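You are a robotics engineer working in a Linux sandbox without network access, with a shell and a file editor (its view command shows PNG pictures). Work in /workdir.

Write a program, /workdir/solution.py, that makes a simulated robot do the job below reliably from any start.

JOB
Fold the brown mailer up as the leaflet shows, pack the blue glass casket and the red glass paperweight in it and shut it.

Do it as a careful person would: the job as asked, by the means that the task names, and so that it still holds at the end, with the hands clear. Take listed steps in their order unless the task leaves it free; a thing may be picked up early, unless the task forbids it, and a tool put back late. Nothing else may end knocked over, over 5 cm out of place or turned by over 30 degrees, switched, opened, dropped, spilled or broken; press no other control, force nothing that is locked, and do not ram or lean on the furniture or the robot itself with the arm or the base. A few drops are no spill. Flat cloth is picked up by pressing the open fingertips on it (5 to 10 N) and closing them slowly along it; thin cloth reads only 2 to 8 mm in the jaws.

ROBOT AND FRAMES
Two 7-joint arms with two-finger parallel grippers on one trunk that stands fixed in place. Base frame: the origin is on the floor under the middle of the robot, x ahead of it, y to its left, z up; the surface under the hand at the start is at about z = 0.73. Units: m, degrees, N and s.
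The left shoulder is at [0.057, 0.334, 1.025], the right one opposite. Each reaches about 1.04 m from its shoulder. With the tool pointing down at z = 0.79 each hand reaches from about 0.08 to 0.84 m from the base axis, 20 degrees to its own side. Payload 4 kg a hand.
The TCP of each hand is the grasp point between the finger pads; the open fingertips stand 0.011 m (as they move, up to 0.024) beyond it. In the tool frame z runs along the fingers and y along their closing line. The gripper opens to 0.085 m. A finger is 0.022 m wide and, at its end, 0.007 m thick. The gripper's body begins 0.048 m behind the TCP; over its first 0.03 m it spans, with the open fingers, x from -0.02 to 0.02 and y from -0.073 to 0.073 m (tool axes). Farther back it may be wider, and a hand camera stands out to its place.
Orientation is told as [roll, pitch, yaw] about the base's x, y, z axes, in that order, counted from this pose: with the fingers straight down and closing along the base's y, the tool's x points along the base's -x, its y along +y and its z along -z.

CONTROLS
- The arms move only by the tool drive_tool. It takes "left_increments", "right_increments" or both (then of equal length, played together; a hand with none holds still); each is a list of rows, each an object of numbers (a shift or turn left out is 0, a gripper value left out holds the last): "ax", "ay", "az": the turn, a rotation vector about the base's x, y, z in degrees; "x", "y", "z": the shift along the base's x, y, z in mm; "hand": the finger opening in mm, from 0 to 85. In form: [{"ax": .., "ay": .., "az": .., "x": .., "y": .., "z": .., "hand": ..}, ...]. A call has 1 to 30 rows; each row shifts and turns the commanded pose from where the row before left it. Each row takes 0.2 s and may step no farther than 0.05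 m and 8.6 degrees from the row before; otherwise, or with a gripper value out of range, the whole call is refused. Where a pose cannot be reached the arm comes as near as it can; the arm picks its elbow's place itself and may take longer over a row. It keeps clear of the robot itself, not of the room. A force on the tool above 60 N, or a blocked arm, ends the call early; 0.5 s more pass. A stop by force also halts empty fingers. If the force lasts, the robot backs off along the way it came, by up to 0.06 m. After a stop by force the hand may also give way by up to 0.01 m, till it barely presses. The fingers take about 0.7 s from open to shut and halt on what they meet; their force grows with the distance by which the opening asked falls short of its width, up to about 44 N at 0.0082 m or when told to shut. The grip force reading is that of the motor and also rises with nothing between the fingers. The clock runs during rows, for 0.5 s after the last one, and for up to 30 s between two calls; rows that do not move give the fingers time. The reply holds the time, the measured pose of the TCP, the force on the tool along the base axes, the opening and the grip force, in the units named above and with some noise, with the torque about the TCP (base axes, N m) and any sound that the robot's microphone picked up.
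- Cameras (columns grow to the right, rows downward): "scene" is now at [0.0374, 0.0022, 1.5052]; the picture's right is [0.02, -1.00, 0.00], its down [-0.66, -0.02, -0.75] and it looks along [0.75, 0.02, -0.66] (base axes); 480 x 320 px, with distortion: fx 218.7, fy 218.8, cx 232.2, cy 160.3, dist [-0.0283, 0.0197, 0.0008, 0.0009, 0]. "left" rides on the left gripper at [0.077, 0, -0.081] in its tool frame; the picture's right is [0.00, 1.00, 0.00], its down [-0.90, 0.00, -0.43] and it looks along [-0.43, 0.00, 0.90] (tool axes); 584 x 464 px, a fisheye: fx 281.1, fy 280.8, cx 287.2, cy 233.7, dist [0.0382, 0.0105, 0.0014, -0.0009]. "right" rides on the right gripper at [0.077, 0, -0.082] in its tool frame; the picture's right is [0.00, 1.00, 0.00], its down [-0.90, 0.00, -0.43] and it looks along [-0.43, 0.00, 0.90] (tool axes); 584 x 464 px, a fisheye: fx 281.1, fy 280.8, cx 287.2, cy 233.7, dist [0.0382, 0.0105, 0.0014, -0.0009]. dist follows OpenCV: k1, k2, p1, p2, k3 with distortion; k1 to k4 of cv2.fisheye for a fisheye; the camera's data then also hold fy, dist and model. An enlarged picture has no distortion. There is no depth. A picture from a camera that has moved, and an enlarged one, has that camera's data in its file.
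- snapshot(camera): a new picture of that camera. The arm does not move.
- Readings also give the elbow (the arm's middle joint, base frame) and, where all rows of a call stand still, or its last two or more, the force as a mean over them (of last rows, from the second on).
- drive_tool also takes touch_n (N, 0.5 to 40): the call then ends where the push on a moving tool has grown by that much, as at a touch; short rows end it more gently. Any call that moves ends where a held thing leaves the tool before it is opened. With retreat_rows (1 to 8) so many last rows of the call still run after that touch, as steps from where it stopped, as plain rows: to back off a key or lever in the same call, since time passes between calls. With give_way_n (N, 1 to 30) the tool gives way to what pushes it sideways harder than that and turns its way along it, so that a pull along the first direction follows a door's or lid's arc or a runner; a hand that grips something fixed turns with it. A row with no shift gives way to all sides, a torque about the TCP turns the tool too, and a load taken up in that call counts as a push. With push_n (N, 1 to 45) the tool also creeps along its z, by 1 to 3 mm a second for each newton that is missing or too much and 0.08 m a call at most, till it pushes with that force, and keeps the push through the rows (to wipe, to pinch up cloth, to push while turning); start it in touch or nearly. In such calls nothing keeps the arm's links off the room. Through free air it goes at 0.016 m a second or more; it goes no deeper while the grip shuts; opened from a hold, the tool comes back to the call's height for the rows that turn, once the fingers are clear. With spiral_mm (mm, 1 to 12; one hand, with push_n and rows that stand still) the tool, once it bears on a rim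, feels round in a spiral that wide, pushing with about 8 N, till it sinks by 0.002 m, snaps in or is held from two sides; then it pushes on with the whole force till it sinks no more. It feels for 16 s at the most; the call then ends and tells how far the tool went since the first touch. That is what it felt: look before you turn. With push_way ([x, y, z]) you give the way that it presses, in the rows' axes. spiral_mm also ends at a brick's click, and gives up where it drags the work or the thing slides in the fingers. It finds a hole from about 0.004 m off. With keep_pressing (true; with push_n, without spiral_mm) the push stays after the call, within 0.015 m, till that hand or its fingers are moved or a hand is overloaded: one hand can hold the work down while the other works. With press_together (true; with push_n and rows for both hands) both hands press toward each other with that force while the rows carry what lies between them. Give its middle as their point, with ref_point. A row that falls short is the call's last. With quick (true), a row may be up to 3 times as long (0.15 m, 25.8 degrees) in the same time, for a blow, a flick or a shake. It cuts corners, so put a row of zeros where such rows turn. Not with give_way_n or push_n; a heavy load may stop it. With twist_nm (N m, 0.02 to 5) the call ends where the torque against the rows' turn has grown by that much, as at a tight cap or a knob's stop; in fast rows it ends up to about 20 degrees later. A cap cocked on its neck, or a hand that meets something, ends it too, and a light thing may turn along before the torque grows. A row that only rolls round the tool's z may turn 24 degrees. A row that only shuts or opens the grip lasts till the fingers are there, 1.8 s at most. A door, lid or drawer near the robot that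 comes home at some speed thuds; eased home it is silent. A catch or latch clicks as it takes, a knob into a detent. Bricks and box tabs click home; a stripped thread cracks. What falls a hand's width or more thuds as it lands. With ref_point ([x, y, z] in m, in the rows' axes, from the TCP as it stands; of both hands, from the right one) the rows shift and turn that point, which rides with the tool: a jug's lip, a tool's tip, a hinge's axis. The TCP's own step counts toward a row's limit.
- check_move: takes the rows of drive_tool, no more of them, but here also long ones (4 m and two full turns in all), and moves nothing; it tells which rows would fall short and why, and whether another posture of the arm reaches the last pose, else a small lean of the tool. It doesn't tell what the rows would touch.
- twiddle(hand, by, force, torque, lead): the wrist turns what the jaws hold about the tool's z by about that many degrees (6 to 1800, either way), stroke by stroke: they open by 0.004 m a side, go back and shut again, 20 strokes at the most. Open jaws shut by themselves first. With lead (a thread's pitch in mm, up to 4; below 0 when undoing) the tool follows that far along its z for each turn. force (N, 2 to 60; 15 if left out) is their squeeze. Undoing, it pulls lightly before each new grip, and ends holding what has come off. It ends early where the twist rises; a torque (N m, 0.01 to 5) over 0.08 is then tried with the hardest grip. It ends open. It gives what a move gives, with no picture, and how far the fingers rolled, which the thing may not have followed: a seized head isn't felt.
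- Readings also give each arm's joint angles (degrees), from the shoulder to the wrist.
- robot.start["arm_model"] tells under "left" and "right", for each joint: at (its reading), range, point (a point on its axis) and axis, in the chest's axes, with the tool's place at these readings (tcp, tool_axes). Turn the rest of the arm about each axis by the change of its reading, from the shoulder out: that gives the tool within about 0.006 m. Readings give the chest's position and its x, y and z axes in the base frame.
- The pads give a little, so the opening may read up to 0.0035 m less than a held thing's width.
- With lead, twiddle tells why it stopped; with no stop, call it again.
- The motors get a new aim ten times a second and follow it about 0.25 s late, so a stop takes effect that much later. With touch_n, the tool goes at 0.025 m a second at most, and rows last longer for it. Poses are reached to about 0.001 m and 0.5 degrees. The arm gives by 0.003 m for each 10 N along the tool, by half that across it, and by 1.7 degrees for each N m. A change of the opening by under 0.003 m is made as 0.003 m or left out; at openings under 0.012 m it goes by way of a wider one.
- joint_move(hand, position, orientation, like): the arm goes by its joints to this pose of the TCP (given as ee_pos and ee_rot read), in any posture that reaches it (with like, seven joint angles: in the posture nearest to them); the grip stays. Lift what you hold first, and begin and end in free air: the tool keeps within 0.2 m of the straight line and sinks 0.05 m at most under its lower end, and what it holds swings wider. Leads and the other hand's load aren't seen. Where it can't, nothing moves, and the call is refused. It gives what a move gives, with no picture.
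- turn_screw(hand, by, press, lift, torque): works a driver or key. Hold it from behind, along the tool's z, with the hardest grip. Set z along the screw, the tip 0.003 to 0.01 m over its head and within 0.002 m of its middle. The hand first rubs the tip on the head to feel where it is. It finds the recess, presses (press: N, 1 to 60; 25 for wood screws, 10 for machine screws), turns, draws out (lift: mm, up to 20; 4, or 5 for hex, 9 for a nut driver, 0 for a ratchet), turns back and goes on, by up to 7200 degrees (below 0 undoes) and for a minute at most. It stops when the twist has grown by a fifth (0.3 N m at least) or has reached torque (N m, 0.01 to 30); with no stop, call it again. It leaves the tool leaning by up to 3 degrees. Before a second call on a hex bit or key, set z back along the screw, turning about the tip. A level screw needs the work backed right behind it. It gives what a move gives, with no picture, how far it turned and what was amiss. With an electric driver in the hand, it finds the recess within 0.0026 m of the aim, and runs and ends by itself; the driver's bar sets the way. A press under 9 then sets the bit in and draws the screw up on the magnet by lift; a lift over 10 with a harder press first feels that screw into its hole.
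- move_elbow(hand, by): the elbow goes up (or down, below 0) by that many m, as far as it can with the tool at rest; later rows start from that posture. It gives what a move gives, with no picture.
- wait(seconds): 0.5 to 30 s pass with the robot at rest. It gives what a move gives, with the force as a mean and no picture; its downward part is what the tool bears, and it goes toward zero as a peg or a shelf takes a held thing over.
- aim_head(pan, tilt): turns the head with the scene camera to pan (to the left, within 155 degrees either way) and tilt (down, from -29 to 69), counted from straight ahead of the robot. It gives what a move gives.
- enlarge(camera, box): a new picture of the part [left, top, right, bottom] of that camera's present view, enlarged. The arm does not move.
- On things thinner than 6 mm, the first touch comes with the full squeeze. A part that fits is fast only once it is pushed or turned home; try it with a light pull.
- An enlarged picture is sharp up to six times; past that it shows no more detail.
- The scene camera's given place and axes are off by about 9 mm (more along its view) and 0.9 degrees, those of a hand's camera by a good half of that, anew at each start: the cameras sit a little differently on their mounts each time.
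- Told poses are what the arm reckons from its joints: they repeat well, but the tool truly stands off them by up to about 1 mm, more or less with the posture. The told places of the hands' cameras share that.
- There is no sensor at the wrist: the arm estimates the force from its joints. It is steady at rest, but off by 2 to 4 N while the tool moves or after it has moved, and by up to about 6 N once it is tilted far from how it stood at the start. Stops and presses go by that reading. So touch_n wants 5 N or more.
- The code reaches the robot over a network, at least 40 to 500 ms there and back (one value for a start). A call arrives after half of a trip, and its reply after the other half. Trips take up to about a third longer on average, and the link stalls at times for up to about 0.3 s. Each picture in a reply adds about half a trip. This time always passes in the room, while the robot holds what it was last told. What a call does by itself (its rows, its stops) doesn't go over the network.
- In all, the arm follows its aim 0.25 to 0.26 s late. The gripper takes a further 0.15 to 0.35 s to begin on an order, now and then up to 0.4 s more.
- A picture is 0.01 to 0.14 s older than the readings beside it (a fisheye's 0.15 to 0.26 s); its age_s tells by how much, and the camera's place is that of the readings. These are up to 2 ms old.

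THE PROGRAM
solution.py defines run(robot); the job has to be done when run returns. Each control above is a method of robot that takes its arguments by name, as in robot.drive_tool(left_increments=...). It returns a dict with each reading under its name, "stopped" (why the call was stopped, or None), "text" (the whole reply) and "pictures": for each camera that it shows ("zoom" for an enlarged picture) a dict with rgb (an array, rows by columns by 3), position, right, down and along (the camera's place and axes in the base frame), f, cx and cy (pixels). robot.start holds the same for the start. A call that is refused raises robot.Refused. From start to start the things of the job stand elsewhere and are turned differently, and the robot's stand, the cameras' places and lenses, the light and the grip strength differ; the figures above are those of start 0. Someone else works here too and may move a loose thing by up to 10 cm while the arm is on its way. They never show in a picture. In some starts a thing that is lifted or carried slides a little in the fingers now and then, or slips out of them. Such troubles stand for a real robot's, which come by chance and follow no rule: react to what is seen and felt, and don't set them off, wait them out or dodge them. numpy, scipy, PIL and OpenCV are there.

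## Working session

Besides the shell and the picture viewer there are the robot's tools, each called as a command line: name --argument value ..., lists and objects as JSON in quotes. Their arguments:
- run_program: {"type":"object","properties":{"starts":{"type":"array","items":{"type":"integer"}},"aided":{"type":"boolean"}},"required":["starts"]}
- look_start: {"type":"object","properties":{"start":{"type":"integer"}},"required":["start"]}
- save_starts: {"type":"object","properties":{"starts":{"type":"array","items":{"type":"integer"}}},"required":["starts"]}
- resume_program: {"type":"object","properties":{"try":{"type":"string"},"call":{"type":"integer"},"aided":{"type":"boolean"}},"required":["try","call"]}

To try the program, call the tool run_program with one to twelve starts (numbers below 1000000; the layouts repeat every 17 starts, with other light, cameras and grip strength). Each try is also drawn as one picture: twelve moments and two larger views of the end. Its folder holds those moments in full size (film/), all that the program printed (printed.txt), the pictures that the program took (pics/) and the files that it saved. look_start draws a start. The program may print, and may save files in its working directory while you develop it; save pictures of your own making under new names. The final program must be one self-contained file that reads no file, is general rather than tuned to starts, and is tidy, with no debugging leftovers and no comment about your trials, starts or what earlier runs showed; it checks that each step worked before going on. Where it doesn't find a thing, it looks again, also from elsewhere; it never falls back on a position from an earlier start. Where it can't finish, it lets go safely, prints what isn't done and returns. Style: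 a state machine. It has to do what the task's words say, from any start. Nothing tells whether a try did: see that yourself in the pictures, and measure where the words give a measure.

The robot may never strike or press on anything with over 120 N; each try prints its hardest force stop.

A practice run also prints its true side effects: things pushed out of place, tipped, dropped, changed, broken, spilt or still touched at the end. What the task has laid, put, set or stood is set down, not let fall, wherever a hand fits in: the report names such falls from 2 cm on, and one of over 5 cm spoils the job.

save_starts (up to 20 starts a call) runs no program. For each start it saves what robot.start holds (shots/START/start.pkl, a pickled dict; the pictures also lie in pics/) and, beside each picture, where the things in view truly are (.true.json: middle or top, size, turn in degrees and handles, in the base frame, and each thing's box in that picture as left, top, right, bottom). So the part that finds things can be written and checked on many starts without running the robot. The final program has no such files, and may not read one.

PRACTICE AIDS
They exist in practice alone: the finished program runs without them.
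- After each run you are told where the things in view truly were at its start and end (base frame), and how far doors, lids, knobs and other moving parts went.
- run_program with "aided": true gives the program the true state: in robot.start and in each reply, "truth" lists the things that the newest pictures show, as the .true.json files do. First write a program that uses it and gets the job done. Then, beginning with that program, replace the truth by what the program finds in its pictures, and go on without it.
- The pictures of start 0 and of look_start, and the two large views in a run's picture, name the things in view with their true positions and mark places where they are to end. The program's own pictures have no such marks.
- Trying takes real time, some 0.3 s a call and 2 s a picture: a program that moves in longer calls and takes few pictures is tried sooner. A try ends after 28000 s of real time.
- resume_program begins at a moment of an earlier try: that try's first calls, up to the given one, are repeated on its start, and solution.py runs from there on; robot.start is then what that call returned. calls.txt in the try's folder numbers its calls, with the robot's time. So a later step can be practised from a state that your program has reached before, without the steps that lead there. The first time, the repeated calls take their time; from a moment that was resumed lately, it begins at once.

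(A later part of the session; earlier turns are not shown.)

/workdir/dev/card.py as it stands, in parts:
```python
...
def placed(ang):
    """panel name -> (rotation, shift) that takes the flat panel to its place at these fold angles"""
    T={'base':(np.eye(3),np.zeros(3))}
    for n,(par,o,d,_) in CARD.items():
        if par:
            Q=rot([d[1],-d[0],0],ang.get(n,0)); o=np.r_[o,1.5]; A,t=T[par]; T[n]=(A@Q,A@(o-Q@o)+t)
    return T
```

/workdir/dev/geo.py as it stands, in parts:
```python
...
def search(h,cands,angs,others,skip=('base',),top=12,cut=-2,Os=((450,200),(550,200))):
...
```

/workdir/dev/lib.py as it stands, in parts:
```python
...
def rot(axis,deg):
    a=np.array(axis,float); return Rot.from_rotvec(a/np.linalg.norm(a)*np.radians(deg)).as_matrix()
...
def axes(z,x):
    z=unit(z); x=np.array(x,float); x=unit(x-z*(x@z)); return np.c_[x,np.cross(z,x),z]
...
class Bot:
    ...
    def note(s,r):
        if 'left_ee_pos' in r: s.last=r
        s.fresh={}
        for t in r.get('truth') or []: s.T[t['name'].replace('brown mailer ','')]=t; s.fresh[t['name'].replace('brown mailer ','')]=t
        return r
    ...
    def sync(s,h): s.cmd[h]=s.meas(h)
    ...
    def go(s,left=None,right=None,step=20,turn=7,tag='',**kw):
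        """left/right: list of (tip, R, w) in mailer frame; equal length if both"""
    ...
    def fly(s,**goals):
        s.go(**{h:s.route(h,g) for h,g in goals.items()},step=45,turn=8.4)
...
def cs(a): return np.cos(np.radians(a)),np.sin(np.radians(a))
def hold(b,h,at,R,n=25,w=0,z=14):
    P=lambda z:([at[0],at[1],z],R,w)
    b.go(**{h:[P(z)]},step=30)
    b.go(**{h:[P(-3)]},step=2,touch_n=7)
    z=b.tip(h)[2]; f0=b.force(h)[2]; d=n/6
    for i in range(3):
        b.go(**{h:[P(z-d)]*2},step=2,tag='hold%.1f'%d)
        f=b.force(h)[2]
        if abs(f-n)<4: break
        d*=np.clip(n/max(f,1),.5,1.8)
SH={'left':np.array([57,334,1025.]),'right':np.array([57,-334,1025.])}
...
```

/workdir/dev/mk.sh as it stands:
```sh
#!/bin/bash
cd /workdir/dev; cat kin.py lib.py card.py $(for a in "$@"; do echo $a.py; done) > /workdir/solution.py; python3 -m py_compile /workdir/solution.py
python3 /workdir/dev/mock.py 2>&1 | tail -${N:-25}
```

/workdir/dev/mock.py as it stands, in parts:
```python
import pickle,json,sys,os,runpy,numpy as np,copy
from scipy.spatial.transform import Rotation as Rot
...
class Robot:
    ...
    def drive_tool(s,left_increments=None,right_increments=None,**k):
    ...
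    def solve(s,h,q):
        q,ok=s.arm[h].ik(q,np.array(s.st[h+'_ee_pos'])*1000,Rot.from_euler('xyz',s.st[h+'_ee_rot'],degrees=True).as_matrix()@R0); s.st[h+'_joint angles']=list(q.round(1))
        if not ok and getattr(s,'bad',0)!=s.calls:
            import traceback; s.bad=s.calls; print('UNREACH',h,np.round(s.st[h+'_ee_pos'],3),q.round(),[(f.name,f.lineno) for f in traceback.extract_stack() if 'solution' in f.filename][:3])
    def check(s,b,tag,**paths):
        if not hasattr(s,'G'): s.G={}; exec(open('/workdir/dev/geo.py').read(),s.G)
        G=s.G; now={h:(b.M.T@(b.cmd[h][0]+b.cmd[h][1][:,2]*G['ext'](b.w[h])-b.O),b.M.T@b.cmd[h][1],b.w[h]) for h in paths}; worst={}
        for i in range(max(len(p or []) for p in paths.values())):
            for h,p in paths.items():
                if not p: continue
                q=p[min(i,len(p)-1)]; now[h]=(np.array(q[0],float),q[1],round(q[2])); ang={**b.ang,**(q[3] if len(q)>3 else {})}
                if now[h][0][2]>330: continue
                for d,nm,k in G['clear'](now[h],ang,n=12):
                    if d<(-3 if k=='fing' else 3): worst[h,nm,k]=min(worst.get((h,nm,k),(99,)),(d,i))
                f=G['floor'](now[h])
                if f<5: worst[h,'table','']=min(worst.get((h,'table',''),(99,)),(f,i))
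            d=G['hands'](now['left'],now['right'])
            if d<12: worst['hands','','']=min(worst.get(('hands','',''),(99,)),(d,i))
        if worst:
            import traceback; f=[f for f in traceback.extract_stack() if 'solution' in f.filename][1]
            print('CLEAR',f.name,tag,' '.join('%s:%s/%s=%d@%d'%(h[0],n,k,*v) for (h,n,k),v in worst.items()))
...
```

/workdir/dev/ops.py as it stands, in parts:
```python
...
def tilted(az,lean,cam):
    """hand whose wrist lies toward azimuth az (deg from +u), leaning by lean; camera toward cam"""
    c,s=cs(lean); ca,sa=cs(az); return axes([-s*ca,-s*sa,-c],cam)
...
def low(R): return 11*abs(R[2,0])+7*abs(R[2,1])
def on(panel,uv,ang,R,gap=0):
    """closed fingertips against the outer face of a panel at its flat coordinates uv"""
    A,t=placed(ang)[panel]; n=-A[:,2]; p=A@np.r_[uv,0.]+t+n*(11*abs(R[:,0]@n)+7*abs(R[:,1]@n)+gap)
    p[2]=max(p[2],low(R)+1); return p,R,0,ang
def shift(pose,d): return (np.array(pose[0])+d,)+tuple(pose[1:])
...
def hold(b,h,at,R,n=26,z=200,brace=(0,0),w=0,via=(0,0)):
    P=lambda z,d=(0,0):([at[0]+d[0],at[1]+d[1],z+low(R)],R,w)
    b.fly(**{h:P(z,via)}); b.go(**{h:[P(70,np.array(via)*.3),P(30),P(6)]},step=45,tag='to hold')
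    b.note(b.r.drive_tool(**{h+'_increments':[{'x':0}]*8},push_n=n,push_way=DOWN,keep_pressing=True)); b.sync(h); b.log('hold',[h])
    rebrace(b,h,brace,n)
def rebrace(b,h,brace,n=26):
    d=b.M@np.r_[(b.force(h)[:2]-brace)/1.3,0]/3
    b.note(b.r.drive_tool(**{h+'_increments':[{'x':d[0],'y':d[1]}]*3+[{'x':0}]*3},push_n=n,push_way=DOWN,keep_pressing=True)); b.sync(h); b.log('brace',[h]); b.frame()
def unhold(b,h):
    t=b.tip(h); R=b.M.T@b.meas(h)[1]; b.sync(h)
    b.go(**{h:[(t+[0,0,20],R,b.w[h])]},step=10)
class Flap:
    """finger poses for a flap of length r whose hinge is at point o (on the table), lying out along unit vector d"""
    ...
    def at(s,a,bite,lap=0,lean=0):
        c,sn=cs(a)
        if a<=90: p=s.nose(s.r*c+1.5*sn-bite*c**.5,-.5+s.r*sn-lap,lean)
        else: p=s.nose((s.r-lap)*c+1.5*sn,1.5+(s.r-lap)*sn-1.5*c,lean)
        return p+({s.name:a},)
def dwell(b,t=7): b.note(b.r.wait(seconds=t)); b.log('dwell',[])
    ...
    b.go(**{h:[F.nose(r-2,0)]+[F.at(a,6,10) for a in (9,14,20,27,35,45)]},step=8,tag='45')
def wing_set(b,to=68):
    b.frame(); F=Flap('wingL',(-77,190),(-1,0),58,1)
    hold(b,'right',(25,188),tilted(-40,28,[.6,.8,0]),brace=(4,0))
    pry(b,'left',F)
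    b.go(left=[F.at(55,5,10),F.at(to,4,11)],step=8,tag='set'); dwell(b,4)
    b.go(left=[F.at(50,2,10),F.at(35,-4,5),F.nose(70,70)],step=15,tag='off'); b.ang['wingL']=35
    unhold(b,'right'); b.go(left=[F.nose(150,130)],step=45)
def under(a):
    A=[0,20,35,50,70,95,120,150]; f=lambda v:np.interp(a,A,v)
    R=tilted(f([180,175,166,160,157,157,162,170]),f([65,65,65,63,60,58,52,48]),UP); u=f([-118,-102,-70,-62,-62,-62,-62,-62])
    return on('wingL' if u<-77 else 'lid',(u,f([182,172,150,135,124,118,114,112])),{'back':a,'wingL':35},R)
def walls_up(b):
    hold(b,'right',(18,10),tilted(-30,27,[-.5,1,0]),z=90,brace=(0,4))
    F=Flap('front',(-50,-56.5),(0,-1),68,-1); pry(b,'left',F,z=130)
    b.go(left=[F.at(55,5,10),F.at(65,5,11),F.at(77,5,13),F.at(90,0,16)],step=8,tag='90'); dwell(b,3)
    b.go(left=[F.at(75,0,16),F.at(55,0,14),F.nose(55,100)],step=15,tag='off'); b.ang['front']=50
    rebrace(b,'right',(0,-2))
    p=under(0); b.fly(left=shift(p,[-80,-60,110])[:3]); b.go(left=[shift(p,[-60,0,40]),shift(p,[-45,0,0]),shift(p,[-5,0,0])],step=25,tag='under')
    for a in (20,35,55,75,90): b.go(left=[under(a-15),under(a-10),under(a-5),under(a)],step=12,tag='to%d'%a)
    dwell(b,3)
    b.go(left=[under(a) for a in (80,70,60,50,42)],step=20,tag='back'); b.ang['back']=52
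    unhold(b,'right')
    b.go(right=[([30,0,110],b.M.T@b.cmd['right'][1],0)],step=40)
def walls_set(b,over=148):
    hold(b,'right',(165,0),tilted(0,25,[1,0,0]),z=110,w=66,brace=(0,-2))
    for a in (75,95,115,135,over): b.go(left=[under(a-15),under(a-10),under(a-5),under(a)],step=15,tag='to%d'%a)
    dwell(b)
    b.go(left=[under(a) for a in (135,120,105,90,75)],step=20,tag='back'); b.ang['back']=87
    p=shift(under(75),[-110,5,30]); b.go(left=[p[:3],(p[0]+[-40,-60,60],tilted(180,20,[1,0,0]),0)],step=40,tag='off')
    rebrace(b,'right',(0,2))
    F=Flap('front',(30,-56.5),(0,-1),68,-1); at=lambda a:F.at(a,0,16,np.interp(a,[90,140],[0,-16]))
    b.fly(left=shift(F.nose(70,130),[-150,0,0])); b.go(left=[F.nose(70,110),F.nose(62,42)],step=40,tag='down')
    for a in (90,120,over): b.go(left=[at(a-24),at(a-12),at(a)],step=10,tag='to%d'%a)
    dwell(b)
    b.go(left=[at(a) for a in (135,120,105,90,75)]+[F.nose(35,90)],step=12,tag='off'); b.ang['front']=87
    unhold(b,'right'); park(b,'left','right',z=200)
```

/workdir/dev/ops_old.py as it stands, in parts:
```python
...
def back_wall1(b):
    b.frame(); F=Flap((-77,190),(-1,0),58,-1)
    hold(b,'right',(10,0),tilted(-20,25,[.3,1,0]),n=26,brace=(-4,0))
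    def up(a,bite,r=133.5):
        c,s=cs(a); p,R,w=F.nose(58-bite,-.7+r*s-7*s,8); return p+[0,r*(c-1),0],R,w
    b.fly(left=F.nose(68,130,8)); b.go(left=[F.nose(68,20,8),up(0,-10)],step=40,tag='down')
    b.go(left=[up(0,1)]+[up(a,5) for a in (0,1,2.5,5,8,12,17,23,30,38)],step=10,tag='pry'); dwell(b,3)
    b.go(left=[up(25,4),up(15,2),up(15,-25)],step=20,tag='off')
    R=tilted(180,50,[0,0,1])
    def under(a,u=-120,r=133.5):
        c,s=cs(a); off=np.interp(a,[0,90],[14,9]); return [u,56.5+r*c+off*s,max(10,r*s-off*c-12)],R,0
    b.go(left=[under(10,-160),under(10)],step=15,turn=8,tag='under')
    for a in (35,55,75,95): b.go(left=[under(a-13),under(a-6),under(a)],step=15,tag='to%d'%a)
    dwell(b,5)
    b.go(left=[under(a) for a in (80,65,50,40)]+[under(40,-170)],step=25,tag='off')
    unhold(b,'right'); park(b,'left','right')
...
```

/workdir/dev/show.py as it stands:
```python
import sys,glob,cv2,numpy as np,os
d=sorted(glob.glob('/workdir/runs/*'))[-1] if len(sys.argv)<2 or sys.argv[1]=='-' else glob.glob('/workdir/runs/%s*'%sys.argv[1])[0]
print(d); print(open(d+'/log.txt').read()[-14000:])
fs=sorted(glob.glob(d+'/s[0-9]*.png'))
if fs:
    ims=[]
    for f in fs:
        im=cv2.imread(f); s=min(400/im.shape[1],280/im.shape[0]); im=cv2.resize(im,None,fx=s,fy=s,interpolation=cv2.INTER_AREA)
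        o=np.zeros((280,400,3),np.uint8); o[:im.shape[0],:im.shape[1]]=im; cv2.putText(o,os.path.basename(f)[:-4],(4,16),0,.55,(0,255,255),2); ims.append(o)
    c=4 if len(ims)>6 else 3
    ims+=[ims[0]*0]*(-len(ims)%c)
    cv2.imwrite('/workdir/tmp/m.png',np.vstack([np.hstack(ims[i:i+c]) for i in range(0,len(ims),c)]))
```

```bash
cd /workdir/dev; python3 - <<'EOF'
s=open('ops.py').read()
s=s.replace("""    b.go(**{h:[(t+[0,0,20],R,b.w[h])]},step=10)
""","""    for i in range(3):
        r=b.note(b.r.drive_tool(**{h+'_increments':[{'z':10}]*3}))
        if not r['stopped']: break
    b.sync(h)
""")
s=s.replace("def wing_set(b,to=68)","def wing_set(b,to=62)")
s=s.replace("""    p=under(0); b.fly(left=shift(p,[-80,-60,110])[:3]); b.go(left=[shift(p,[-60,0,40]),shift(p,[-45,0,0]),shift(p,[-5,0,0])],step=25,tag='under')
    for a in (20,35,55,75,90): b.go(left=[under(a-15),under(a-10),under(a-5),under(a)],step=12,tag='to%d'%a)
    dwell(b,3)
    b.go(left=[under(a) for a in (80,70,60,50,42)],step=20,tag='back'); b.ang['back']=52
""","""    p=scoop(0); b.fly(left=shift(p,[-90,-40,70])[:3]); b.go(left=[shift(p,[-70,0,20]),shift(p,[-55,0,0]),shift(p,[-3,0,0])],step=25,tag='under')
    for a in (20,40,60,80,100): b.go(left=[scoop(a-15),scoop(a-10),scoop(a-5),scoop(a)],step=12,tag='to%d'%a)
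    dwell(b,3)
    b.go(left=[scoop(a) for a in (85,70,55,42)]+[shift(scoop(42),[-75,0,10])],step=20,tag='back'); b.ang['back']=52
    b.fly(left=shift(under(42),[-90,0,25])[:3]); b.go(left=[shift(under(42),[-90,0,25])]*3+[under(42)],step=25,tag='behind')
""")
s=s.replace("def walls_up(b):","""def scoop(a,w=85):
    A,t=placed({'back':a})['lid']; R=A@rot(UP,-22*cs(a)[1])@tilted(180,65,[0,1,0])
    return A@[-88,np.interp(a,[0,40],[165,148]),7.5]+t+R[:,1]*w/2,R,w,{'back':a,'wingL':33}
def walls_up(b):""")
open('ops.py','w').write(s)
EOF
./mk.sh ops e13
```

```text
CLEAR wing_set 45 l:wingL/fing=-6@1
CLEAR wing_set set l:wingL/fing=-4@0
CLEAR walls_up 45 l:front/fing=-7@1
CLEAR walls_up 90 l:front/fing=-4@0 h:/=10@3
CLEAR walls_up under l:table/=1@1 l:wingL/link=0@2
CLEAR walls_up to20 l:wingL/link=-5@2
CLEAR walls_up to40 l:wingL/link=-7@2
CLEAR walls_up to60 l:wingL/link=-9@3
CLEAR walls_up to80 l:wingL/link=-10@2
CLEAR walls_up to100 l:wingL/link=-10@0
CLEAR walls_up back l:wingL/link=-10@0
CLEAR walls_up behind l:wingL/body=-5@3 l:lid/fing=-4@3 l:wingL/fing=-4@3 l:wingL/link=-3@3
CLEAR walls_set to75 l:wingL/link=-2@0
CLEAR walls_set back l:wingL/link=2@4
mock ok 67 calls 123 s
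```

```bash
cd /workdir/dev; sed -i 's/tilted(180,65,\[0,1,0\])/tilted(180,61,[0,1,0])/; s/rot(UP,-22\*cs(a)\[1\])/rot(UP,-15*cs(a)[1])/' ops.py; ./mk.sh ops e13 | grep -v wingL; python3 - <<'EOF'
exec(open('/workdir/dev/geo.py').read())
for a in (0,45,90): p=scoop(a); print(p[0],p[1][:,2].round(2).tolist())
EOF
```

```text
CLEAR walls_up 45 l:front/fing=-7@1
CLEAR walls_up 90 l:front/fing=-4@0 h:/=10@3
mock ok 67 calls 123 s
[-67.4 165.   44.7] [0.87, -0.0, -0.48]
[-67.7  88.   94. ] [0.86, 0.23, -0.46]
[-68.1  13.3  87.7] [0.84, 0.48, -0.23]
```

run_program --starts '[5]' --aided true

```text
start 5: the program ran to its end; ended at 180 s after 68 calls; force stops 0; side effects: none; picture: runs/028_start5/film.png
truly, at the start (base frame, m): brown mailer middle [0.465, 0.213, 0.731], turned -93.0 degrees; blue glass casket middle [0.581, -0.246, 0.752], turned -134.0 degrees; brown mailer inside top [0.469, 0.213, 0.733], turned -93.0 degrees; red glass paperweight middle [0.513, -0.166, 0.75], turned 124.0 degrees; brown mailer left back ear middle [0.561, 0.318, 0.731], turned to 0.0 degrees (shut 90.0, open 0.0); brown mailer left wall top middle [0.475, 0.373, 0.731], turned to 0.0 degrees (shut 90.0, open 0.0); brown mailer left lid wing middle [0.65, 0.304, 0.731], turned to 0.0 degrees (shut 90.0, open 0.0); brown mailer left inner wall middle [0.477, 0.409, 0.731], turned to 0.0 degrees (shut 90.0, open 0.0); brown mailer left outer wall middle [0.473, 0.335, 0.731], turned to -0.0 degrees (shut 90.0, open 0.0); brown mailer back wall middle [0.556, 0.208, 0.731], turned to -0.0 degrees (shut 90.0, open 0.0); brown mailer lid middle [0.645, 0.202, 0.731], turned to -0.0 degrees (shut 90.0, open 0.0); brown mailer left front ear middle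 [0.383, 0.328, 0.731], turned to -0.0 degrees (shut 90.0, open 0.0); brown mailer tuck flap middle [0.729, 0.197, 0.731], turned to -0.0 degrees (shut 90.0, open 0.0); brown mailer right inner wall middle [0.454, 0.017, 0.731], turned to 0.0 degrees (shut 90.0, open 0.0); order board middle [0.552, -0.212, 0.735], turned -140.0 degrees; brown mailer front wall middle [0.375, 0.218, 0.731], turned to 0.0 degrees (shut 90.0, open 0.0)
truly, at the end (base frame, m): brown mailer middle [0.46, 0.209, 0.732], turned -95.0 degrees; blue glass casket middle [0.581, -0.246, 0.752], turned -134.0 degrees; brown mailer inside top [0.464, 0.209, 0.733], turned -95.0 degrees; red glass paperweight middle [0.513, -0.166, 0.75], turned 124.0 degrees; brown mailer right inner wall middle [0.443, 0.013, 0.732], turned to 0.1 degrees (shut 90.0, open 0.0); brown mailer left inner wall middle [0.477, 0.405, 0.732], turned to 0.0 degrees (shut 90.0, open 0.0); brown mailer right wall top middle [0.446, 0.05, 0.732], turned to -0.1 degrees (shut 90.0, open 0.0); brown mailer left front ear middle [0.409, 0.324, 0.764], turned to -0.8 degrees (shut 90.0, open 0.0); brown mailer right front ear middle [0.39, 0.105, 0.764], turned to -0.8 degrees (shut 90.0, open 0.0); brown mailer left wall top middle [0.473, 0.369, 0.732], turned to -0.0 degrees (shut 90.0, open 0.0); brown mailer right outer wall middle [0.449, 0.087, 0.732], turned to 0.0 degrees (shut 90.0, open 0.0); order board middle [0.552, -0.212, 0.735], turned -140.0 degrees; brown mailer left outer wall middle [0.47, 0.331, 0.732], turned to 0.0 degrees (shut 90.0, open 0.0); brown mailer right back ear middle [0.539, 0.092, 0.732], turned to 0.1 degrees (shut 90.0, open 0.0); brown mailer left back ear middle [0.558, 0.311,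 0.732], turned to 0.3 degrees (shut 90.0, open 0.0); brown mailer right lid wing middle [0.63, 0.092, 0.732], turned to 0.2 degrees (shut 90.0, open 0.0)
truly, parts that move: brown mailer left back ear turns from 90 (shut) to 0 (open) degrees: 0 at the start, 0 to 0.3 on the way, 0.3 at the end; brown mailer left wall top turns from 90 (shut) to 0 (open) degrees: 0 at the start, 0 to 0 on the way, -0 at the end; brown mailer left lid wing turns from 90 (shut) to 0 (open) degrees: 0 at the start, 0 to 63.6 on the way, 35.3 at the end; brown mailer left inner wall turns from 90 (shut) to 0 (open) degrees: 0 at the start, 0 to 0 on the way, 0 at the end; brown mailer left outer wall turns from 90 (shut) to 0 (open) degrees: -0 at the start, -0 to 0.3 on the way, 0 at the end; brown mailer back wall turns from 90 (shut) to 0 (open) degrees: -0 at the start, -0 to 13.2 on the way, 0.3 at the end; brown mailer lid turns from 90 (shut) to 0 (open) degrees: -0 at the start, -1.1 to 5.4 on the way, -0.5 at the end; brown mailer left front ear turns from 90 (shut) to 0 (open) degrees: -0 at the start, -13.7 to -0 on the way, -0.8 at the end
```

```bash
cd /workdir; python3 dev/show.py | sed 's/| r F[^]]*]//' | cut -c1-170 | tail -n +12
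```

```text
45         t=41 | l tip[-127.5  189.3   31. ] F[-5.5  0.6  1.1]        llw=48 M[0. 0. 2.] -93 0
set        t=42 | l tip[-114.5  189.6   40. ] F[-4.5 -0.5  0.6]        llw=63 M[0. 0. 2.] -93 0
dwell      t=47        llw=64 M[0. 0. 2.] -93 0
off        t=49 | l tip[-158.   189.5   70.2] F[-0.8  0.6  0.3]        llw=34 M[0. 0. 2.] -93 0
to hold    t=56 | r tip[17.4  9.5 11.2] F[ 0.4 -0.1  1.4]        M[ 3.3 -5.8  2. ] -94 0
hold       t=58 | r tip[15.2 11.4  6.4] F[ 8.8 -7.1 25.6]        M[ 0.2 -4.   1. ] -94 0
brace      t=60 | r tip[15.4 11.1  6.6] F[-1.7  2.6 24.7]        M[ 0.2 -4.   1. ] -94 0
down       t=66 | l tip[ -49.  -146.2    1.3] F[ 0.4 -0.1  4.9]         M[ 0.1 -1.   1. ] -94 0
pry        t=69 | l tip[ -50.2 -116.4   40.1] F[-2.3 -1.1 -0.6]        fw=5 M[1.  0.1 1. ] -94 0
again      t=71 | l tip[ -50.2 -144.5   -0.4] F[-2.4  0.6  2.2]        fw=5 M[1.  0.1 1. ] -94 0
45         t=74 | l tip[ -50.3 -120.5   36.4] F[ -0.  -11.2   4. ] ERR[-0.3 -8.5 -1.2]        fw=39 M[0.9 1.1 1. ] -94 0
90         t=76 | l tip[-50.  -71.3  50.6] F[-0.7 -3.2  2.9]        fw=87 M[0.9 1.1 1. ] -94 0
dwell      t=80        fw=88 M[0.9 1.1 1. ] -94 0
off        t=82 | l tip[ -50.  -123.6   99.9] F[-1.3  0.9 -0.9]        fw=48 M[1.  0.1 1. ] -94 0
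brace      t=84 | r tip[15.  15.9  6.6] F[ 0.2 -1.2 26.5]       fw=48 M[1.  0.1 1. ] -94 0
under      t=90 | l tip[-70.7 164.2  44.6] F[-2.  -1.8  1.4]        fw=48 llw=34 M[0. 0. 1.] -94 0
to20       t=91 | l tip[-68.1 133.7  75.2] F[-2.5  0.7 -2.6]        bw=13 fw=48 llw=53 lid=5 M[0. 0. 1.] -94 0
to40       t=93 | l tip[-67.8  95.1  90.9] F[-1.  -0.6  0.4]        bw=1 fw=48 llw=36 lid=-1 M[0. 0. 1.] -94 0
to60       t=94 | l tip[-67.9  61.7  98.1] F[-1.1 -1.5  1.5]        bw=1 fw=48 llw=36 M[0. 0. 1.] -94 0
to80       t=96 | l tip[-68.6  28.5  94.2] F[-1.  -0.5  1.2]        bw=1 fw=48 lid=-1 M[0. 0. 1.] -94 0
to100      t=98 | l tip[-68.4  -1.8  78.5] F[-1.5 -1.   1.4]        bw=1 fw=48 lid=-1 M[0. 0. 1.] -94 0
dwell      t=102        bw=1 fw=48 lid=-1 M[0. 0. 1.] -94 0
back       t=106 | l tip[-142.4   91.9  102.2] F[-0.9 -0.6  1.2]        bw=1 fw=48 llw=35 M[0. 0. 1.] -94 0
behind     t=111 | l tip[-66.6 129.7  48.8] F[-1.5 -0.8  0.3]        bw=1 fw=48 llw=35 lid=-1 M[0. 0. 1.] -94 0
to hold    t=119 | r tip[164.9   0.8  10.2] F[-0.3 -0.6  1. ]       llw=35 lid=-1 M[ 4.3 -3.7  1. ] -94 0
hold       t=122 | r tip[164.7   1.6   6.6] F[ 5.2 -3.8 25.9]       llw=35 lid=-1 riw=1 rwt=-1 M[ 4.3 -3.7  2. ] -94 0
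brace      t=124 | r tip[164.6   1.2   6.7] F[ 0.8 -3.5 25.9]       llw=35 lid=-1 riw=1 rwt=-1 M[ 4.3 -3.7  2. ] -94 0
to75       t=126 | l tip[-61.6  84.2  62.2] F[-1.9 -1.9  0.2]        llw=35 lid=-1 riw=1 rwt=-1 M[0. 0. 2.] -94 0
to95       t=128 | l tip[-62.1  59.7  63.3] F[-1.4  0.4  0.9]        llw=35 riw=1 rwt=-1 M[0. 0. 2.] -94 0
to115      t=130 | l tip[-62.3  39.   58.3] F[-1.3  0.2 -0.8]        llw=35 riw=1 rwt=-1 M[0. 0. 2.] -94 0
to135      t=131 | l tip[-62.2  23.4  48.7] F[-0.8 -1.2 -0.7]        fw=48 riw=1 rwt=-1 M[0. 0. 2.] -94 0
to148      t=133 | l tip[-63.   14.3  40.7] F[-0.6 -0.7 -0.5]        fw=48 riw=1 rwt=-1 M[0. 0. 2.] -94 0
dwell      t=140        fw=48 riw=1 rwt=-1 M[0. 0. 2.] -94 0
back       t=142 | l tip[-61.8  84.3  62.3] F[-2.9 -2.8  1. ]        llw=35 lid=-1 riw=1 rwt=-1 M[0. 0. 2.] -94 0
off        t=145 | l tip[-212.2   29.7  152.1] F[-1.   0.3  0.8]        fw=48 riw=1 rwt=-1 M[0. 0. 2.] -94 0
brace      t=147 | r tip[160.6   3.6   6.6] F[-1.3 -1.5 25.7]       fw=48 riw=1 rwt=-1 M[0. 0. 2.] -94 0
down       t=154 | l tip[  28.4 -129.3   42. ] F[ 0.2 -1.1  2.3]        fw=48 lid=-1 riw=1 rwt=-1 M[0. 0. 2.] -94 0
to90       t=156 | l tip[ 29.1 -69.7  51.9] F[ 0.5 -3.5  0.5]        fw=89 riw=1 rwt=-1 M[0. 0. 2.] -94 0
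to120      t=157 | l tip[ 29.  -43.8  46. ] F[ 0.  -4.3  2.4]        fw=118 riw=1 rwt=-1 M[0. 0. 2.] -94 0
to148      t=159 | l tip[ 28.7 -26.6  32.5] F[-0.6 -8.4 13.3] ERR[-1.4 -2.9  5.2]        fw=140 lfe=-5 rfe=-5 riw=1 rwt=-1 M[-0.1  1.   1. ] -94 0
dwell      t=167 | l F[-0.3 -4.6  8.4]        fw=143 lfe=-14 rfe=-14 riw=1 rwt=-1 M[-0.1  1.   1. ] -95 0
off        t=170 | l tip[  28.7 -103.7   90.6] F[-1.3 -0.5 -0.7]        fw=84 lfe=-1 lid=-0 rfe=-1 riw=1 rwt=-1 M[-0.1  1.   2. ] -95 0
up         t=175 | l tip[  28.2 -104.9  199.9] F[-0.8  0.5  0.8] | r tip[162.6   0.8 200.8] F[-0.8 -1.6 -0.1]       fw=84 lfe=-1 lid=-0 rfe=-1 M[ 2.1 -0.9  2. ] -95 0
       lfe=-1 rfe=-1 M[ 2.1 -0.9  2. ] -95 0
```

```bash
cd /workdir/dev
python3 - <<'EOF'
s=open('ops.py').read()
i=s.index("    p=scoop(0)"); j=s.index("    b.fly(left=shift(under(42)")
s=s[:i]+"""    b.fly(left=shift(wing(0,35,110,34),[0,0,30])); b.go(left=[wing(0,35,75,34),wing(0,35,50,34),wing(0,35,35,22)],step=15,tag='round')
    b.go(left=[wing(0,35,33,0)]*5,tag='pinch')
    for a in (20,45,70,95): b.go(left=[wing(x,np.interp(x,[30,95],[35,8]),33,0) for x in np.linspace(max(a-25,0),a,6)[1:]],step=15,tag='to%d'%a)
    dwell(b,3)
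    b.go(left=[wing(a,18,33,0) for a in (85,75,65,55)]+[wing(55,18,33,30)]*4+[wing(55,18,90,30)],step=20,tag='back'); b.ang.update(back=54,wingL=18)
"""+s[j:]
i=s.index("def scoop"); j=s.index("def walls_up")
s=s[:i]+"""def wing(a,g,r,w):
    ang={'back':a,'wingL':g}; A,t=placed(ang)['wingL']
    return A@[-77-r,188,1.5]+t,axes(A[:,0],A[:,1]),w,ang
"""+s[j:]
s=s.replace("{'back':a,'wingL':35},R)","{'back':a,'wingL':20},R)")
s=s.replace("b.fly(left=shift(under(42),[-90,0,25])[:3]); b.go(left=[shift(under(42),[-90,0,25])]*3+[under(42)],step=25,tag='behind')","b.fly(left=shift(under(42),[-110,0,35])[:2]+(30,)); b.go(left=[shift(under(42),[-100,0,25])]*3+[under(42)],step=25,tag='behind')")
open('ops.py','w').write(s)
EOF
./mk.sh ops e13
```

```text
/workdir/solution.py:261: UserWarning: Gimbal lock detected. Setting third angle to zero since it is not possible to uniquely determine all angles.
  for a in (20,45,70,95): b.go(left=[wing(x,np.interp(x,[30,95],[35,8]),33,0) for x in np.linspace(max(a-25,0),a,6)[1:]],step=15,tag='to%d'%a)
CLEAR wing_set 45 l:wingL/fing=-6@1
CLEAR wing_set set l:wingL/fing=-4@0
CLEAR walls_up 45 l:front/fing=-7@1
CLEAR walls_up 90 l:front/fing=-4@0 h:/=10@3
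UNREACH left [0.6 0.4 0.8] [-30.  91. -29.  12. -19. 115. 124.] [('run', 283), ('walls_up', 264), ('fly', 100)]
CLEAR walls_up behind l:wingL/body=-16@3 l:wingL/link=-13@3 l:lid/fing=-4@3 l:wingL/fing=-4@3
UNREACH left [0.6 0.4 0.8] [-30.  90. -28.  17. -20. 115. 126.] [('run', 283), ('walls_up', 264), ('go', 81)]
CLEAR walls_set to75 l:wingL/link=-9@0 l:wingL/body=-7@0
CLEAR walls_set to95 l:wingL/link=-3@0
CLEAR walls_set back l:wingL/link=-5@4 l:wingL/body=2@4
mock ok 67 calls 125 s
```

```bash
cd /workdir/dev; python3 - <<'EOF'
s=open('ops.py').read()
i=s.index("    for a in (20,45,70,95): b.go(left=[wing"); j=s.index("    rebrace(b,'right',(0,2))")
s=s[:i]+"""    for a in (20,45,70,90): b.go(left=[swing(x) for x in np.linspace(max(a-25,0),a,6)[1:]],step=15,tag='to%d'%a)
    dwell(b,2)
    b.go(left=[swing(a) for a in (80,70,60,52)],step=20,tag='back'); b.ang.update(back=52,wingL=18)
    unhold(b,'right')
    b.go(right=[([30,0,110],b.M.T@b.cmd['right'][1],0)],step=40)
def swing(a): return wing(a,np.interp(a,[25,95,140],[35,5,-10]),33,0)
def walls_set(b,over=147):
    hold(b,'right',(165,0),tilted(0,25,[1,0,0]),z=110,w=66,brace=(0,-2))
    for a in (75,100,125,over): b.go(left=[swing(x) for x in np.linspace(a-23,a,6)[1:]],step=15,tag='to%d'%a)
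    dwell(b)
    b.go(left=[swing(a) for a in (135,125,115,105,95)]+[wing(86,5,33,0)]+[wing(86,5,33,30)]*4+[wing(86,5,100,30)],step=20,tag='back'); b.ang.update(back=86,wingL=5)
    b.fly(left=([-230,-60,150],tilted(180,10,[1,0,0]),0))
"""+s[j:]
i=s.index("def under(a)"); j=s.index("def wing(a")
s=s[:i]+s[j:]
open('ops.py','w').write(s)
s=open('mock.py').read()
s=s.replace("import pickle,","import warnings; warnings.simplefilter('ignore')\nimport pickle,")
open('mock.py','w').write(s)
EOF
./mk.sh ops e13
```

```text
CLEAR wing_set 45 l:wingL/fing=-6@1
CLEAR wing_set set l:wingL/fing=-4@0
CLEAR walls_up 45 l:front/fing=-7@1
CLEAR walls_up 90 l:front/fing=-4@0 h:/=10@3
UNREACH left [0.4 0.3 0.8] [-64.  87. -52.  81.  -7.  83. 173.] [('run', 279), ('walls_set', 265), ('go', 81)]
mock ok 64 calls 122 s
```

```bash
cd /workdir/dev; python3 - <<'EOF'
s=open('ops.py').read()
s=s.replace("ang={'back':a,'wingL':g};","ang={'back':a,'wingL':g,'lid':np.interp(a,[95,145],[0,-14])};")
open('ops.py','w').write(s)
s=open('mock.py').read()
s=s.replace("        if not ok and","        if os.environ.get('Q') and abs(q[6])>150: print(h,q.round())\n        if not ok and")
open('mock.py','w').write(s)
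EOF
Q=1 ./mk.sh ops e13
```

```text
CLEAR wing_set 45 l:wingL/fing=-6@1
CLEAR wing_set set l:wingL/fing=-4@0
CLEAR walls_up 45 l:front/fing=-7@1
CLEAR walls_up 90 l:front/fing=-4@0 h:/=10@3
left [-59.  86. -45.  77. -20.  87. 152.]
left [-59.  86. -45.  77. -19.  87. 155.]
left [-59.  86. -46.  77. -17.  87. 158.]
left [-59.  86. -46.  77. -16.  87. 160.]
left [-59.  85. -46.  77. -15.  87. 163.]
left [-59.  85. -46.  78. -13.  87. 166.]
left [-60.  85. -46.  79. -12.  86. 170.]
left [-61.  85. -46.  80. -11.  85. 173.]
UNREACH left [0.4 0.3 0.8] [-61.  85. -46.  80. -11.  85. 173.] [('run', 279), ('walls_set', 265), ('go', 81)]
left [-60.  85. -45.  79. -13.  86. 170.]
left [-59.  85. -44.  78. -16.  88. 166.]
left [-58.  84. -43.  77. -18.  88. 163.]
left [-58.  84. -42.  77. -20.  88. 160.]
left [-57.  84. -42.  77. -22.  88. 157.]
left [-57.  84. -41.  77. -25.  88. 155.]
left [-57.  83. -40.  77. -27.  88. 152.]
mock ok 64 calls 122 s
```

```bash
cd /workdir/dev; python3 - <<'EOF'
s=open('ops.py').read()
s=s.replace(",'lid':np.interp(a,[95,145],[0,-14])}","}")
i=s.index("    b.go(left=[swing(a) for a in (80,70"); j=s.index("    rebrace(b,'right',(0,2))")
s=s[:i]+"""    b.go(left=[swing(a) for a in (80,70,60,54)]+[wing(54,30,33,30)]*4+[wing(54,30,90,30)],step=20,tag='back'); b.ang.update(back=54,wingL=30)
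    unhold(b,'right')
    b.go(right=[([30,0,110],b.M.T@b.cmd['right'][1],0)],step=40)
def swing(a): return wing(a,np.interp(a,[25,95],[35,25]),33,0)
def behind(a):
    f=lambda v:np.interp(a,[45,70,95,120,150],v)
    return on('back',(-62,f([122,118,114,112,110])),{'back':a,'wingL':30},tilted(f([168,162,160,163,170]),f([64,61,58,52,48]),UP))
def walls_set(b,over=148):
    hold(b,'right',(165,0),tilted(0,25,[1,0,0]),z=110,w=66,brace=(0,-2))
    p=behind(45)[:3]; b.fly(left=shift(p,[-140,0,50])); b.go(left=[shift(p,[-120,0,25])]*2+[shift(p,[-60,0,-8]),shift(p,[0,0,-5])],step=25,tag='behind')
    for a in (75,95,115,135,over): b.go(left=[behind(a-15),behind(a-10),behind(a-5),behind(a)],step=15,tag='to%d'%a)
    dwell(b)
    b.go(left=[behind(a) for a in (135,120,105,90,75)],step=20,tag='back'); b.ang['back']=86
    p=shift(behind(75),[-110,5,30]); b.go(left=[p[:3],(p[0]+[-40,-60,60],tilted(180,20,[1,0,0]),0)],step=40,tag='off')
"""+s[j:]
open('ops.py','w').write(s)
EOF
./mk.sh ops e13
```

```text
CLEAR wing_set 45 l:wingL/fing=-6@1
CLEAR wing_set set l:wingL/fing=-4@0
CLEAR walls_up 45 l:front/fing=-7@1
CLEAR walls_up 90 l:front/fing=-4@0 h:/=10@3
CLEAR walls_set behind l:wingL/cam=-3@3 l:bearL/link=-2@3 l:wingL/link=1@3 l:wingL/body=2@3
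CLEAR walls_set to75 l:wingL/link=-6@0 l:lid/fing=-4@0 l:wingL/body=-4@0 l:wingL/fing=-4@0 l:bearL/link=-2@0 l:wingL/cam=0@0
CLEAR walls_set to95 l:wingL/link=0@0 l:bearL/link=1@0
CLEAR walls_set to115 l:bearL/link=2@0
CLEAR walls_set back l:bearL/link=1@4 l:wingL/link=-2@4
mock ok 67 calls 124 s
```

run_program --starts '[5]' --aided true

```text
start 5: the program ran to its end; ended at 177 s after 68 calls; force stops 0; side effects: none; picture: runs/029_start5/film.png
truly, at the start (base frame, m): brown mailer middle [0.465, 0.213, 0.731], turned -93.0 degrees; blue glass casket middle [0.581, -0.246, 0.752], turned -134.0 degrees; brown mailer inside top [0.469, 0.213, 0.733], turned -93.0 degrees; red glass paperweight middle [0.513, -0.166, 0.75], turned 124.0 degrees; brown mailer left back ear middle [0.561, 0.318, 0.731], turned to 0.0 degrees (shut 90.0, open 0.0); brown mailer left wall top middle [0.475, 0.373, 0.731], turned to 0.0 degrees (shut 90.0, open 0.0); brown mailer left lid wing middle [0.65, 0.304, 0.731], turned to 0.0 degrees (shut 90.0, open 0.0); brown mailer left inner wall middle [0.477, 0.409, 0.731], turned to 0.0 degrees (shut 90.0, open 0.0); brown mailer left outer wall middle [0.473, 0.335, 0.731], turned to -0.0 degrees (shut 90.0, open 0.0); brown mailer back wall middle [0.556, 0.208, 0.731], turned to -0.0 degrees (shut 90.0, open 0.0); brown mailer lid middle [0.645, 0.202, 0.731], turned to -0.0 degrees (shut 90.0, open 0.0); brown mailer left front ear middle [0.383, 0.328, 0.731], turned to -0.0 degrees (shut 90.0, open 0.0); brown mailer tuck flap middle [0.729, 0.197, 0.731], turned to -0.0 degrees (shut 90.0, open 0.0); brown mailer right inner wall middle [0.454, 0.017, 0.731], turned to 0.0 degrees (shut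 90.0, open 0.0); order board middle [0.552, -0.212, 0.735], turned -140.0 degrees; brown mailer front wall middle [0.375, 0.218, 0.731], turned to 0.0 degrees (shut 90.0, open 0.0)
truly, at the end (base frame, m): brown mailer middle [0.456, 0.209, 0.732], turned -93.0 degrees; blue glass casket middle [0.581, -0.246, 0.752], turned -134.0 degrees; brown mailer inside top [0.46, 0.209, 0.733], turned -93.0 degrees; red glass paperweight middle [0.513, -0.166, 0.75], turned 124.0 degrees; brown mailer right lid wing middle [0.537, 0.103, 0.851], turned to 0.2 degrees (shut 90.0, open 0.0); brown mailer right inner wall middle [0.447, 0.012, 0.732], turned to 0.1 degrees (shut 90.0, open 0.0); brown mailer left lid wing middle [0.532, 0.303, 0.854], turned to 33.9 degrees (shut 90.0, open 0.0); brown mailer left inner wall middle [0.464, 0.405, 0.732], turned to 0.0 degrees (shut 90.0, open 0.0); brown mailer right wall top middle [0.449, 0.049, 0.732], turned to -0.1 degrees (shut 90.0, open 0.0); brown mailer left wall top middle [0.463, 0.369, 0.732], turned to 0.0 degrees (shut 90.0, open 0.0); brown mailer right front ear middle [0.389, 0.102, 0.764], turned to -5.1 degrees (shut 90.0, open 0.0); brown mailer left front ear middle [0.399, 0.321, 0.764], turned to -5.1 degrees (shut 90.0, open 0.0); brown mailer right back ear middle [0.516, 0.096, 0.763], turned to -1.1 degrees (shut 90.0, open 0.0); brown mailer right outer wall middle [0.45, 0.086, 0.732], turned to 0.0 degrees (shut 90.0, open 0.0); order board middle [0.552, -0.212, 0.735], turned -140.0 degrees; brown mailer left outer wall middle [0.461, 0.331, 0.731], turned to 0.0 degrees (shut 90.0, open 0.0)
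truly, parts that move: brown mailer left back ear turns from 90 (shut) to 0 (open) degrees: 0 at the start, -3 to 1 on the way, -1.1 at the end; brown mailer left wall top turns from 90 (shut) to 0 (open) degrees: 0 at the start, 0 to 0 on the way, 0 at the end; brown mailer left lid wing turns from 90 (shut) to 0 (open) degrees: 0 at the start, 0 to 63.9 on the way, 33.9 at the end; brown mailer left inner wall turns from 90 (shut) to 0 (open) degrees: 0 at the start, 0 to 0 on the way, 0 at the end; brown mailer left outer wall turns from 90 (shut) to 0 (open) degrees: -0 at the start, -0 to 0.2 on the way, 0 at the end; brown mailer back wall turns from 90 (shut) to 0 (open) degrees: -0 at the start, -0 to 136.7 on the way, 76.2 at the end; brown mailer lid turns from 90 (shut) to 0 (open) degrees: -0 at the start, -1.1 to 9.4 on the way, -0.2 at the end; brown mailer left front ear turns from 90 (shut) to 0 (open) degrees: -0 at the start, -17.2 to 0.1 on the way, -5.1 at the end
```

```bash
cd /workdir; python3 dev/show.py | sed 's/| r F[^]]*]//' | cut -c1-170 | tail -n +27
```

```text
round      t=90 | l tip[-106.   188.2   21.5] F[-1.8 -1.5  1. ]        fw=48 llw=34 M[0. 0. 1.] -95 0
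pinch      t=92 | l tip[-104.8  188.7   20.3] F[-2.9 -3.8  0.9]        fw=48 llw=35 M[0. 0. 1.] -95 0
to20       t=94 | l tip[-104.   174.7   63.4] F[-1.  -1.4 -4.1]        bw=18 fw=48 llw=36 lid=2 M[0. 0. 1.] -95 0
to45       t=96 | l tip[-104.8  138.6  106.4] F[-1.3  3.5 -0.9]        bw=42 fw=48 llw=33 lid=4 M[0. 0. 1.] -95 0
to70       t=97 | l tip[-106.2   88.2  130.9] F[-0.5  3.9  2.5]        bw=68 fw=48 llw=29 lid=4 M[0. 0. 1.] -95 0
to90       t=99 | l tip[-109.1   46.5  133.5] F[-3.   8.   3.4] ERR[-2.3  3.8  0.5]        bw=80 fw=48 llw=27 lid=9 M[-0.7 -3.1  1. ] -92 0
dwell      t=102 | l F[-3.1  7.6  3.6]        bw=80 fw=48 llw=27 lid=9 M[-0.7 -3.1  1. ] -92 0
back       t=105 | l tip[-155.8   98.1  133.9] F[-1.2 -1.   0.5]        bw=36 fw=48 llw=34 lid=1 M[ 0.1 -1.   1. ] -93 0
to hold    t=113 | r tip[165.2  -0.1  10.5] F[-0.1 -1.4  0.3]       fw=48 llw=34 M[ 4.3 -3.6  2. ] -93 0
hold       t=116 | r tip[165.1   0.7   6.4] F[ 4.1 -4.9 26.3]       fw=48 llw=34 riw=1 rwt=-1 M[ 4.2 -2.6  2. ] -93 0
brace      t=118 | r tip[164.9   0.    6.7] F[-0.7 -3.3 25.2]       fw=48 llw=34 riw=1 rwt=-1 M[ 4.2 -2.6  2. ] -93 0
behind     t=122 | l tip[-65.4 114.8  33.1] F[-6.8  0.3  0.5]        bw=41 lbe=1 llw=34 lid=-1 riw=1 rwt=-1 M[ 1.2 -3.9  2. ] -92 0
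to75       t=124 | l tip[-62.1  84.9  57. ] F[-0.3  0.7 -2.5]        bw=70 llw=34 lid=-1 riw=1 M[ 1.2 -3.9  5. ] -92 1
to95       t=126 | l tip[-62.4  62.3  59.5] F[-1.7  1.3 -0.3]        bw=90 llw=34 lid=-1 riw=1 row=1 rwt=-1 M[ 1.3 -4.9  3. ] -92 1
to115      t=127 | l tip[-62.1  43.3  56.4] F[-1.1  2.1 -0.1]        bw=106 llw=34 lid=-1 riw=1 row=1 rwt=-1 M[ 1.3 -4.9  3. ] -92 1
to135      t=129 | l tip[-61.9  27.8  48.7] F[ 0.   1.8 -0.4]        bw=124 llw=34 lid=-1 riw=1 rwt=-1 M[ 1.3 -5.9  2. ] -92 0
to148      t=130 | l tip[-61.5  20.1  41.5] F[-0.4  3.8  4.6]        bw=136 lbe=-1 llw=34 lid=-1 rbe=-1 riw=1 rwt=-1 M[ 1.3 -5.9  1. ] -92 0
dwell      t=138        bw=137 lbe=-3 llw=34 lid=-1 rbe=-3 riw=1 rwt=-1 M[ 0.3 -6.   1. ] -92 0
back       t=140 | l tip[-62.1  84.7  57. ] F[-2.4 -2.8  0.4]        bw=77 lbe=-1 llw=34 rbe=-1 riw=1 rwt=-1 M[ 0.3 -6.   2. ] -92 0
off        t=143 | l tip[-212.6   29.4  147.1] F[ 0.2  0.7 -0.4]        bw=77 fw=48 lbe=-1 llw=34 rbe=-1 riw=1 rwt=-1 M[ 0.3 -6.   2. ] -92 0
brace      t=145 | r tip[161.1  -5.1   6.1] F[-2.1 -1.6 25.9]       bw=77 fw=48 lbe=-1 llw=34 rbe=-1 riw=1 rwt=-1 M[ 0.3 -6.   2. ] -92 0
down       t=151 | l tip[  31.8 -128.4   41.6] F[ 0.1 -0.7  0.8]        bw=77 fw=48 rbe=-1 riw=1 rwt=-1 M[1. 0. 2.] -92 0
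to90       t=153 | l tip[ 30.3 -68.1  50.4] F[-2.1 -4.5  1.1]        bw=77 fw=91 llw=34 rbe=-1 riw=1 rwt=-1 M[1. 0. 2.] -92 0
to120      t=154 | l tip[ 31.  -41.5  45. ] F[-0.8 -3.4  1.8]        bw=77 fw=120 llw=34 rbe=-1 riw=1 rwt=-1 M[1. 0. 2.] -92 0
to148      t=156 | l tip[ 31.3 -25.1  32.4] F[ -1.7 -10.   16.3] ERR[ 1.2 -1.5  5. ]        bw=77 fw=141 lbe=-1 lfe=-5 rbe=-1 rfe=-5 riw=1 rwt=-1 M[1. 1. 1.] -92 0
dwell      t=164 | l F[-1.4 -4.7  9.6]        bw=77 fw=144 lbe=-1 lfe=-17 rbe=-1 rfe=-17 riw=1 rwt=-1 M[1. 1. 1.] -92 0
off        t=167 | l tip[  30.6 -101.4   89.5] F[-1.2  0.7 -1. ]        bw=77 fw=85 lfe=-5 llw=34 rbe=-1 rfe=-5 riw=1 rwt=-1 M[1. 1. 2.] -92 0
up         t=171 | l tip[  32.  -100.1  198.5] F[-0.3  0.3 -0.2] | r tip[162.7  -4.4 199.6] F[-1.7 -0.9  0.4]       bw=76 fw=85 lfe=-5 llw=34 rbe=-1 rfe=-5 M[2.  0.1 2. ]
       lfe=-5 llw=34 rbe=-1 rfe=-5 M[2.  0.1 2. ] -93 0
```

```bash
cd /workdir/dev; python3 - <<'EOF'
s=open('mock.py').read()
s=s.replace("""            d=G['hands'](""","""            for h,p in paths.items():
                if not p and now[h][0][2]<200:
                    for d,nm,k in G['clear']((now[h][0],now[h][1],round(now[h][2])),ang,n=12):
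                        if d<(-5 if k=='fing' else 4): worst[h.upper(),nm,k]=min(worst.get((h.upper(),nm,k),(99,)),(d,i))
            d=G['hands'](""")
s=s.replace("if now[h][0][2]>330: continue","if now[h][0][2]>330: continue\n                if i==len(p)-1 and len(q)>3 and 0: b.ang=ang")
open('mock.py','w').write(s)
s=open('ops.py').read()
s=s.replace("tilted(-30,27,[-.5,1,0]),z=90","tilted(-25,27,[1,.25,0]),z=110")
s=s.replace("n*(11*abs(R[:,0]@n)+7*abs(R[:,1]@n)+gap)","n*(9*abs(R[:,0]@n)+4*abs(R[:,1]@n)+gap)")
s=s.replace("for a in (20,45,70,90): b.go(left=[swing(x)","for a in (20,45,70,94): b.go(left=[swing(x)")
s=s.replace("    dwell(b,2)\n    b.go(left=[swing(a) for a in (80,70,60,54)]+[wing(54,30,33,30)]*4+[wing(54,30,90,30)],step=20,tag='back'); b.ang.update(back=54,wingL=30)","    dwell(b,5)\n    b.go(left=[swing(a) for a in (85,75,65,56)]+[wing(56,32,33,34)]*4+[wing(54,32,90,34)],step=20,tag='back'); b.ang.update(back=52,wingL=33)")
s=s.replace("p=behind(45)[:3];","p=behind(38)[:3];").replace("shift(p,[-60,0,-8]),shift(p,[0,0,-5])]","shift(p,[-60,0,0]),p,behind(50)]")
s=s.replace("def walls_set(b,over=148)","def walls_set(b,over=150)")
s=s.replace("for a in (90,120,over): b.go(left=[at(a-24)","for a in (90,120,147): b.go(left=[at(a-24)")
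open('ops.py','w').write(s)
EOF
./mk.sh ops e13
```

```text
CLEAR wing_set 45 l:wingL/fing=-6@1
CLEAR wing_set set l:wingL/fing=-4@0
CLEAR walls_up 45 l:front/fing=-7@1
CLEAR walls_up 90 l:front/fing=-4@0 R:front/link=-6@3 R:fearR/link=-1@3
CLEAR walls_up to94 R:lid/link=-5@4 R:wingR/vis=3@4
CLEAR walls_set behind l:bearL/link=-5@4 l:wingL/cam=-1@3 l:wingL/link=-11@4 l:wingL/body=-12@4 l:lid/fing=-8@4 l:wingL/fing=-7@4 l:back/fing=-5@4
CLEAR walls_set to75 l:wingL/link=-8@0 l:wingL/fing=-7@0 l:lid/fing=-6@0 l:wingL/body=-6@0 l:back/fing=-4@0 l:bearL/link=-3@0 l:wingL/cam=1@0
CLEAR walls_set to95 l:lid/fing=-5@0 l:wingL/fing=-5@0 l:bearL/link=-2@0 l:wingL/link=-2@0
CLEAR walls_set to115 l:bearL/link=-1@0
CLEAR walls_set back l:bearL/link=-2@4 l:lid/fing=-5@4 l:wingL/link=-4@4 l:wingL/fing=-5@4
mock ok 67 calls 123 s
```

```bash
cd /workdir/dev; cat > t1.py <<'EOF'
exec(open('/workdir/dev/geo.py').read())
F=Flap('front',(-45,-56.5),(0,-1),68,-1)
W=[F.at(a,0,16)[:3] for a in (45,90)]+[F.at(35,9,0,10)[:3]]
C=[]
for u,v in((20,10),(20,20),(35,15)):
 for az in(-40,-25,-10):
  for L in(20,27):
   for ca in(-100,-115,-130,-150,150):
    R=tilted(az,L,[*cs(ca),0]); C.append(((u,v,az,L,ca),(np.array([u,v,3+low(R)]),R,0)))
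search('right',C,[{'front':92},{'back':96,'lid':3,'wingL':30,'front':50}],W,skip=('base',),top=8)
EOF
python3 t1.py
```

```text
((35, 15, -40, 27, -100), (3, 'lid', 'con'), 18) [55, 80]
((20, 10, -40, 27, -100), (0, 'front', 'body'), 6) [55, 80]
((35, 15, -40, 27, -115), (0, 'fearR', 'link'), 6) [44, 69]
((20, 10, -40, 20, -100), (-1, 'lid', 'con'), 1) [74, 93]
((20, 10, -25, 27, -115), (-1, 'wingR', 'con'), 2) [60, 82]
((20, 20, -40, 27, -100), (-2, 'lid', 'con'), 5) [57, 82]
((20, 20, -40, 27, -115), (0, 'lid', 'con'), -4) [47, 70]
((20, 10, -40, 20, -115), (1, 'lid', 'con'), -12) [62, 80]
```

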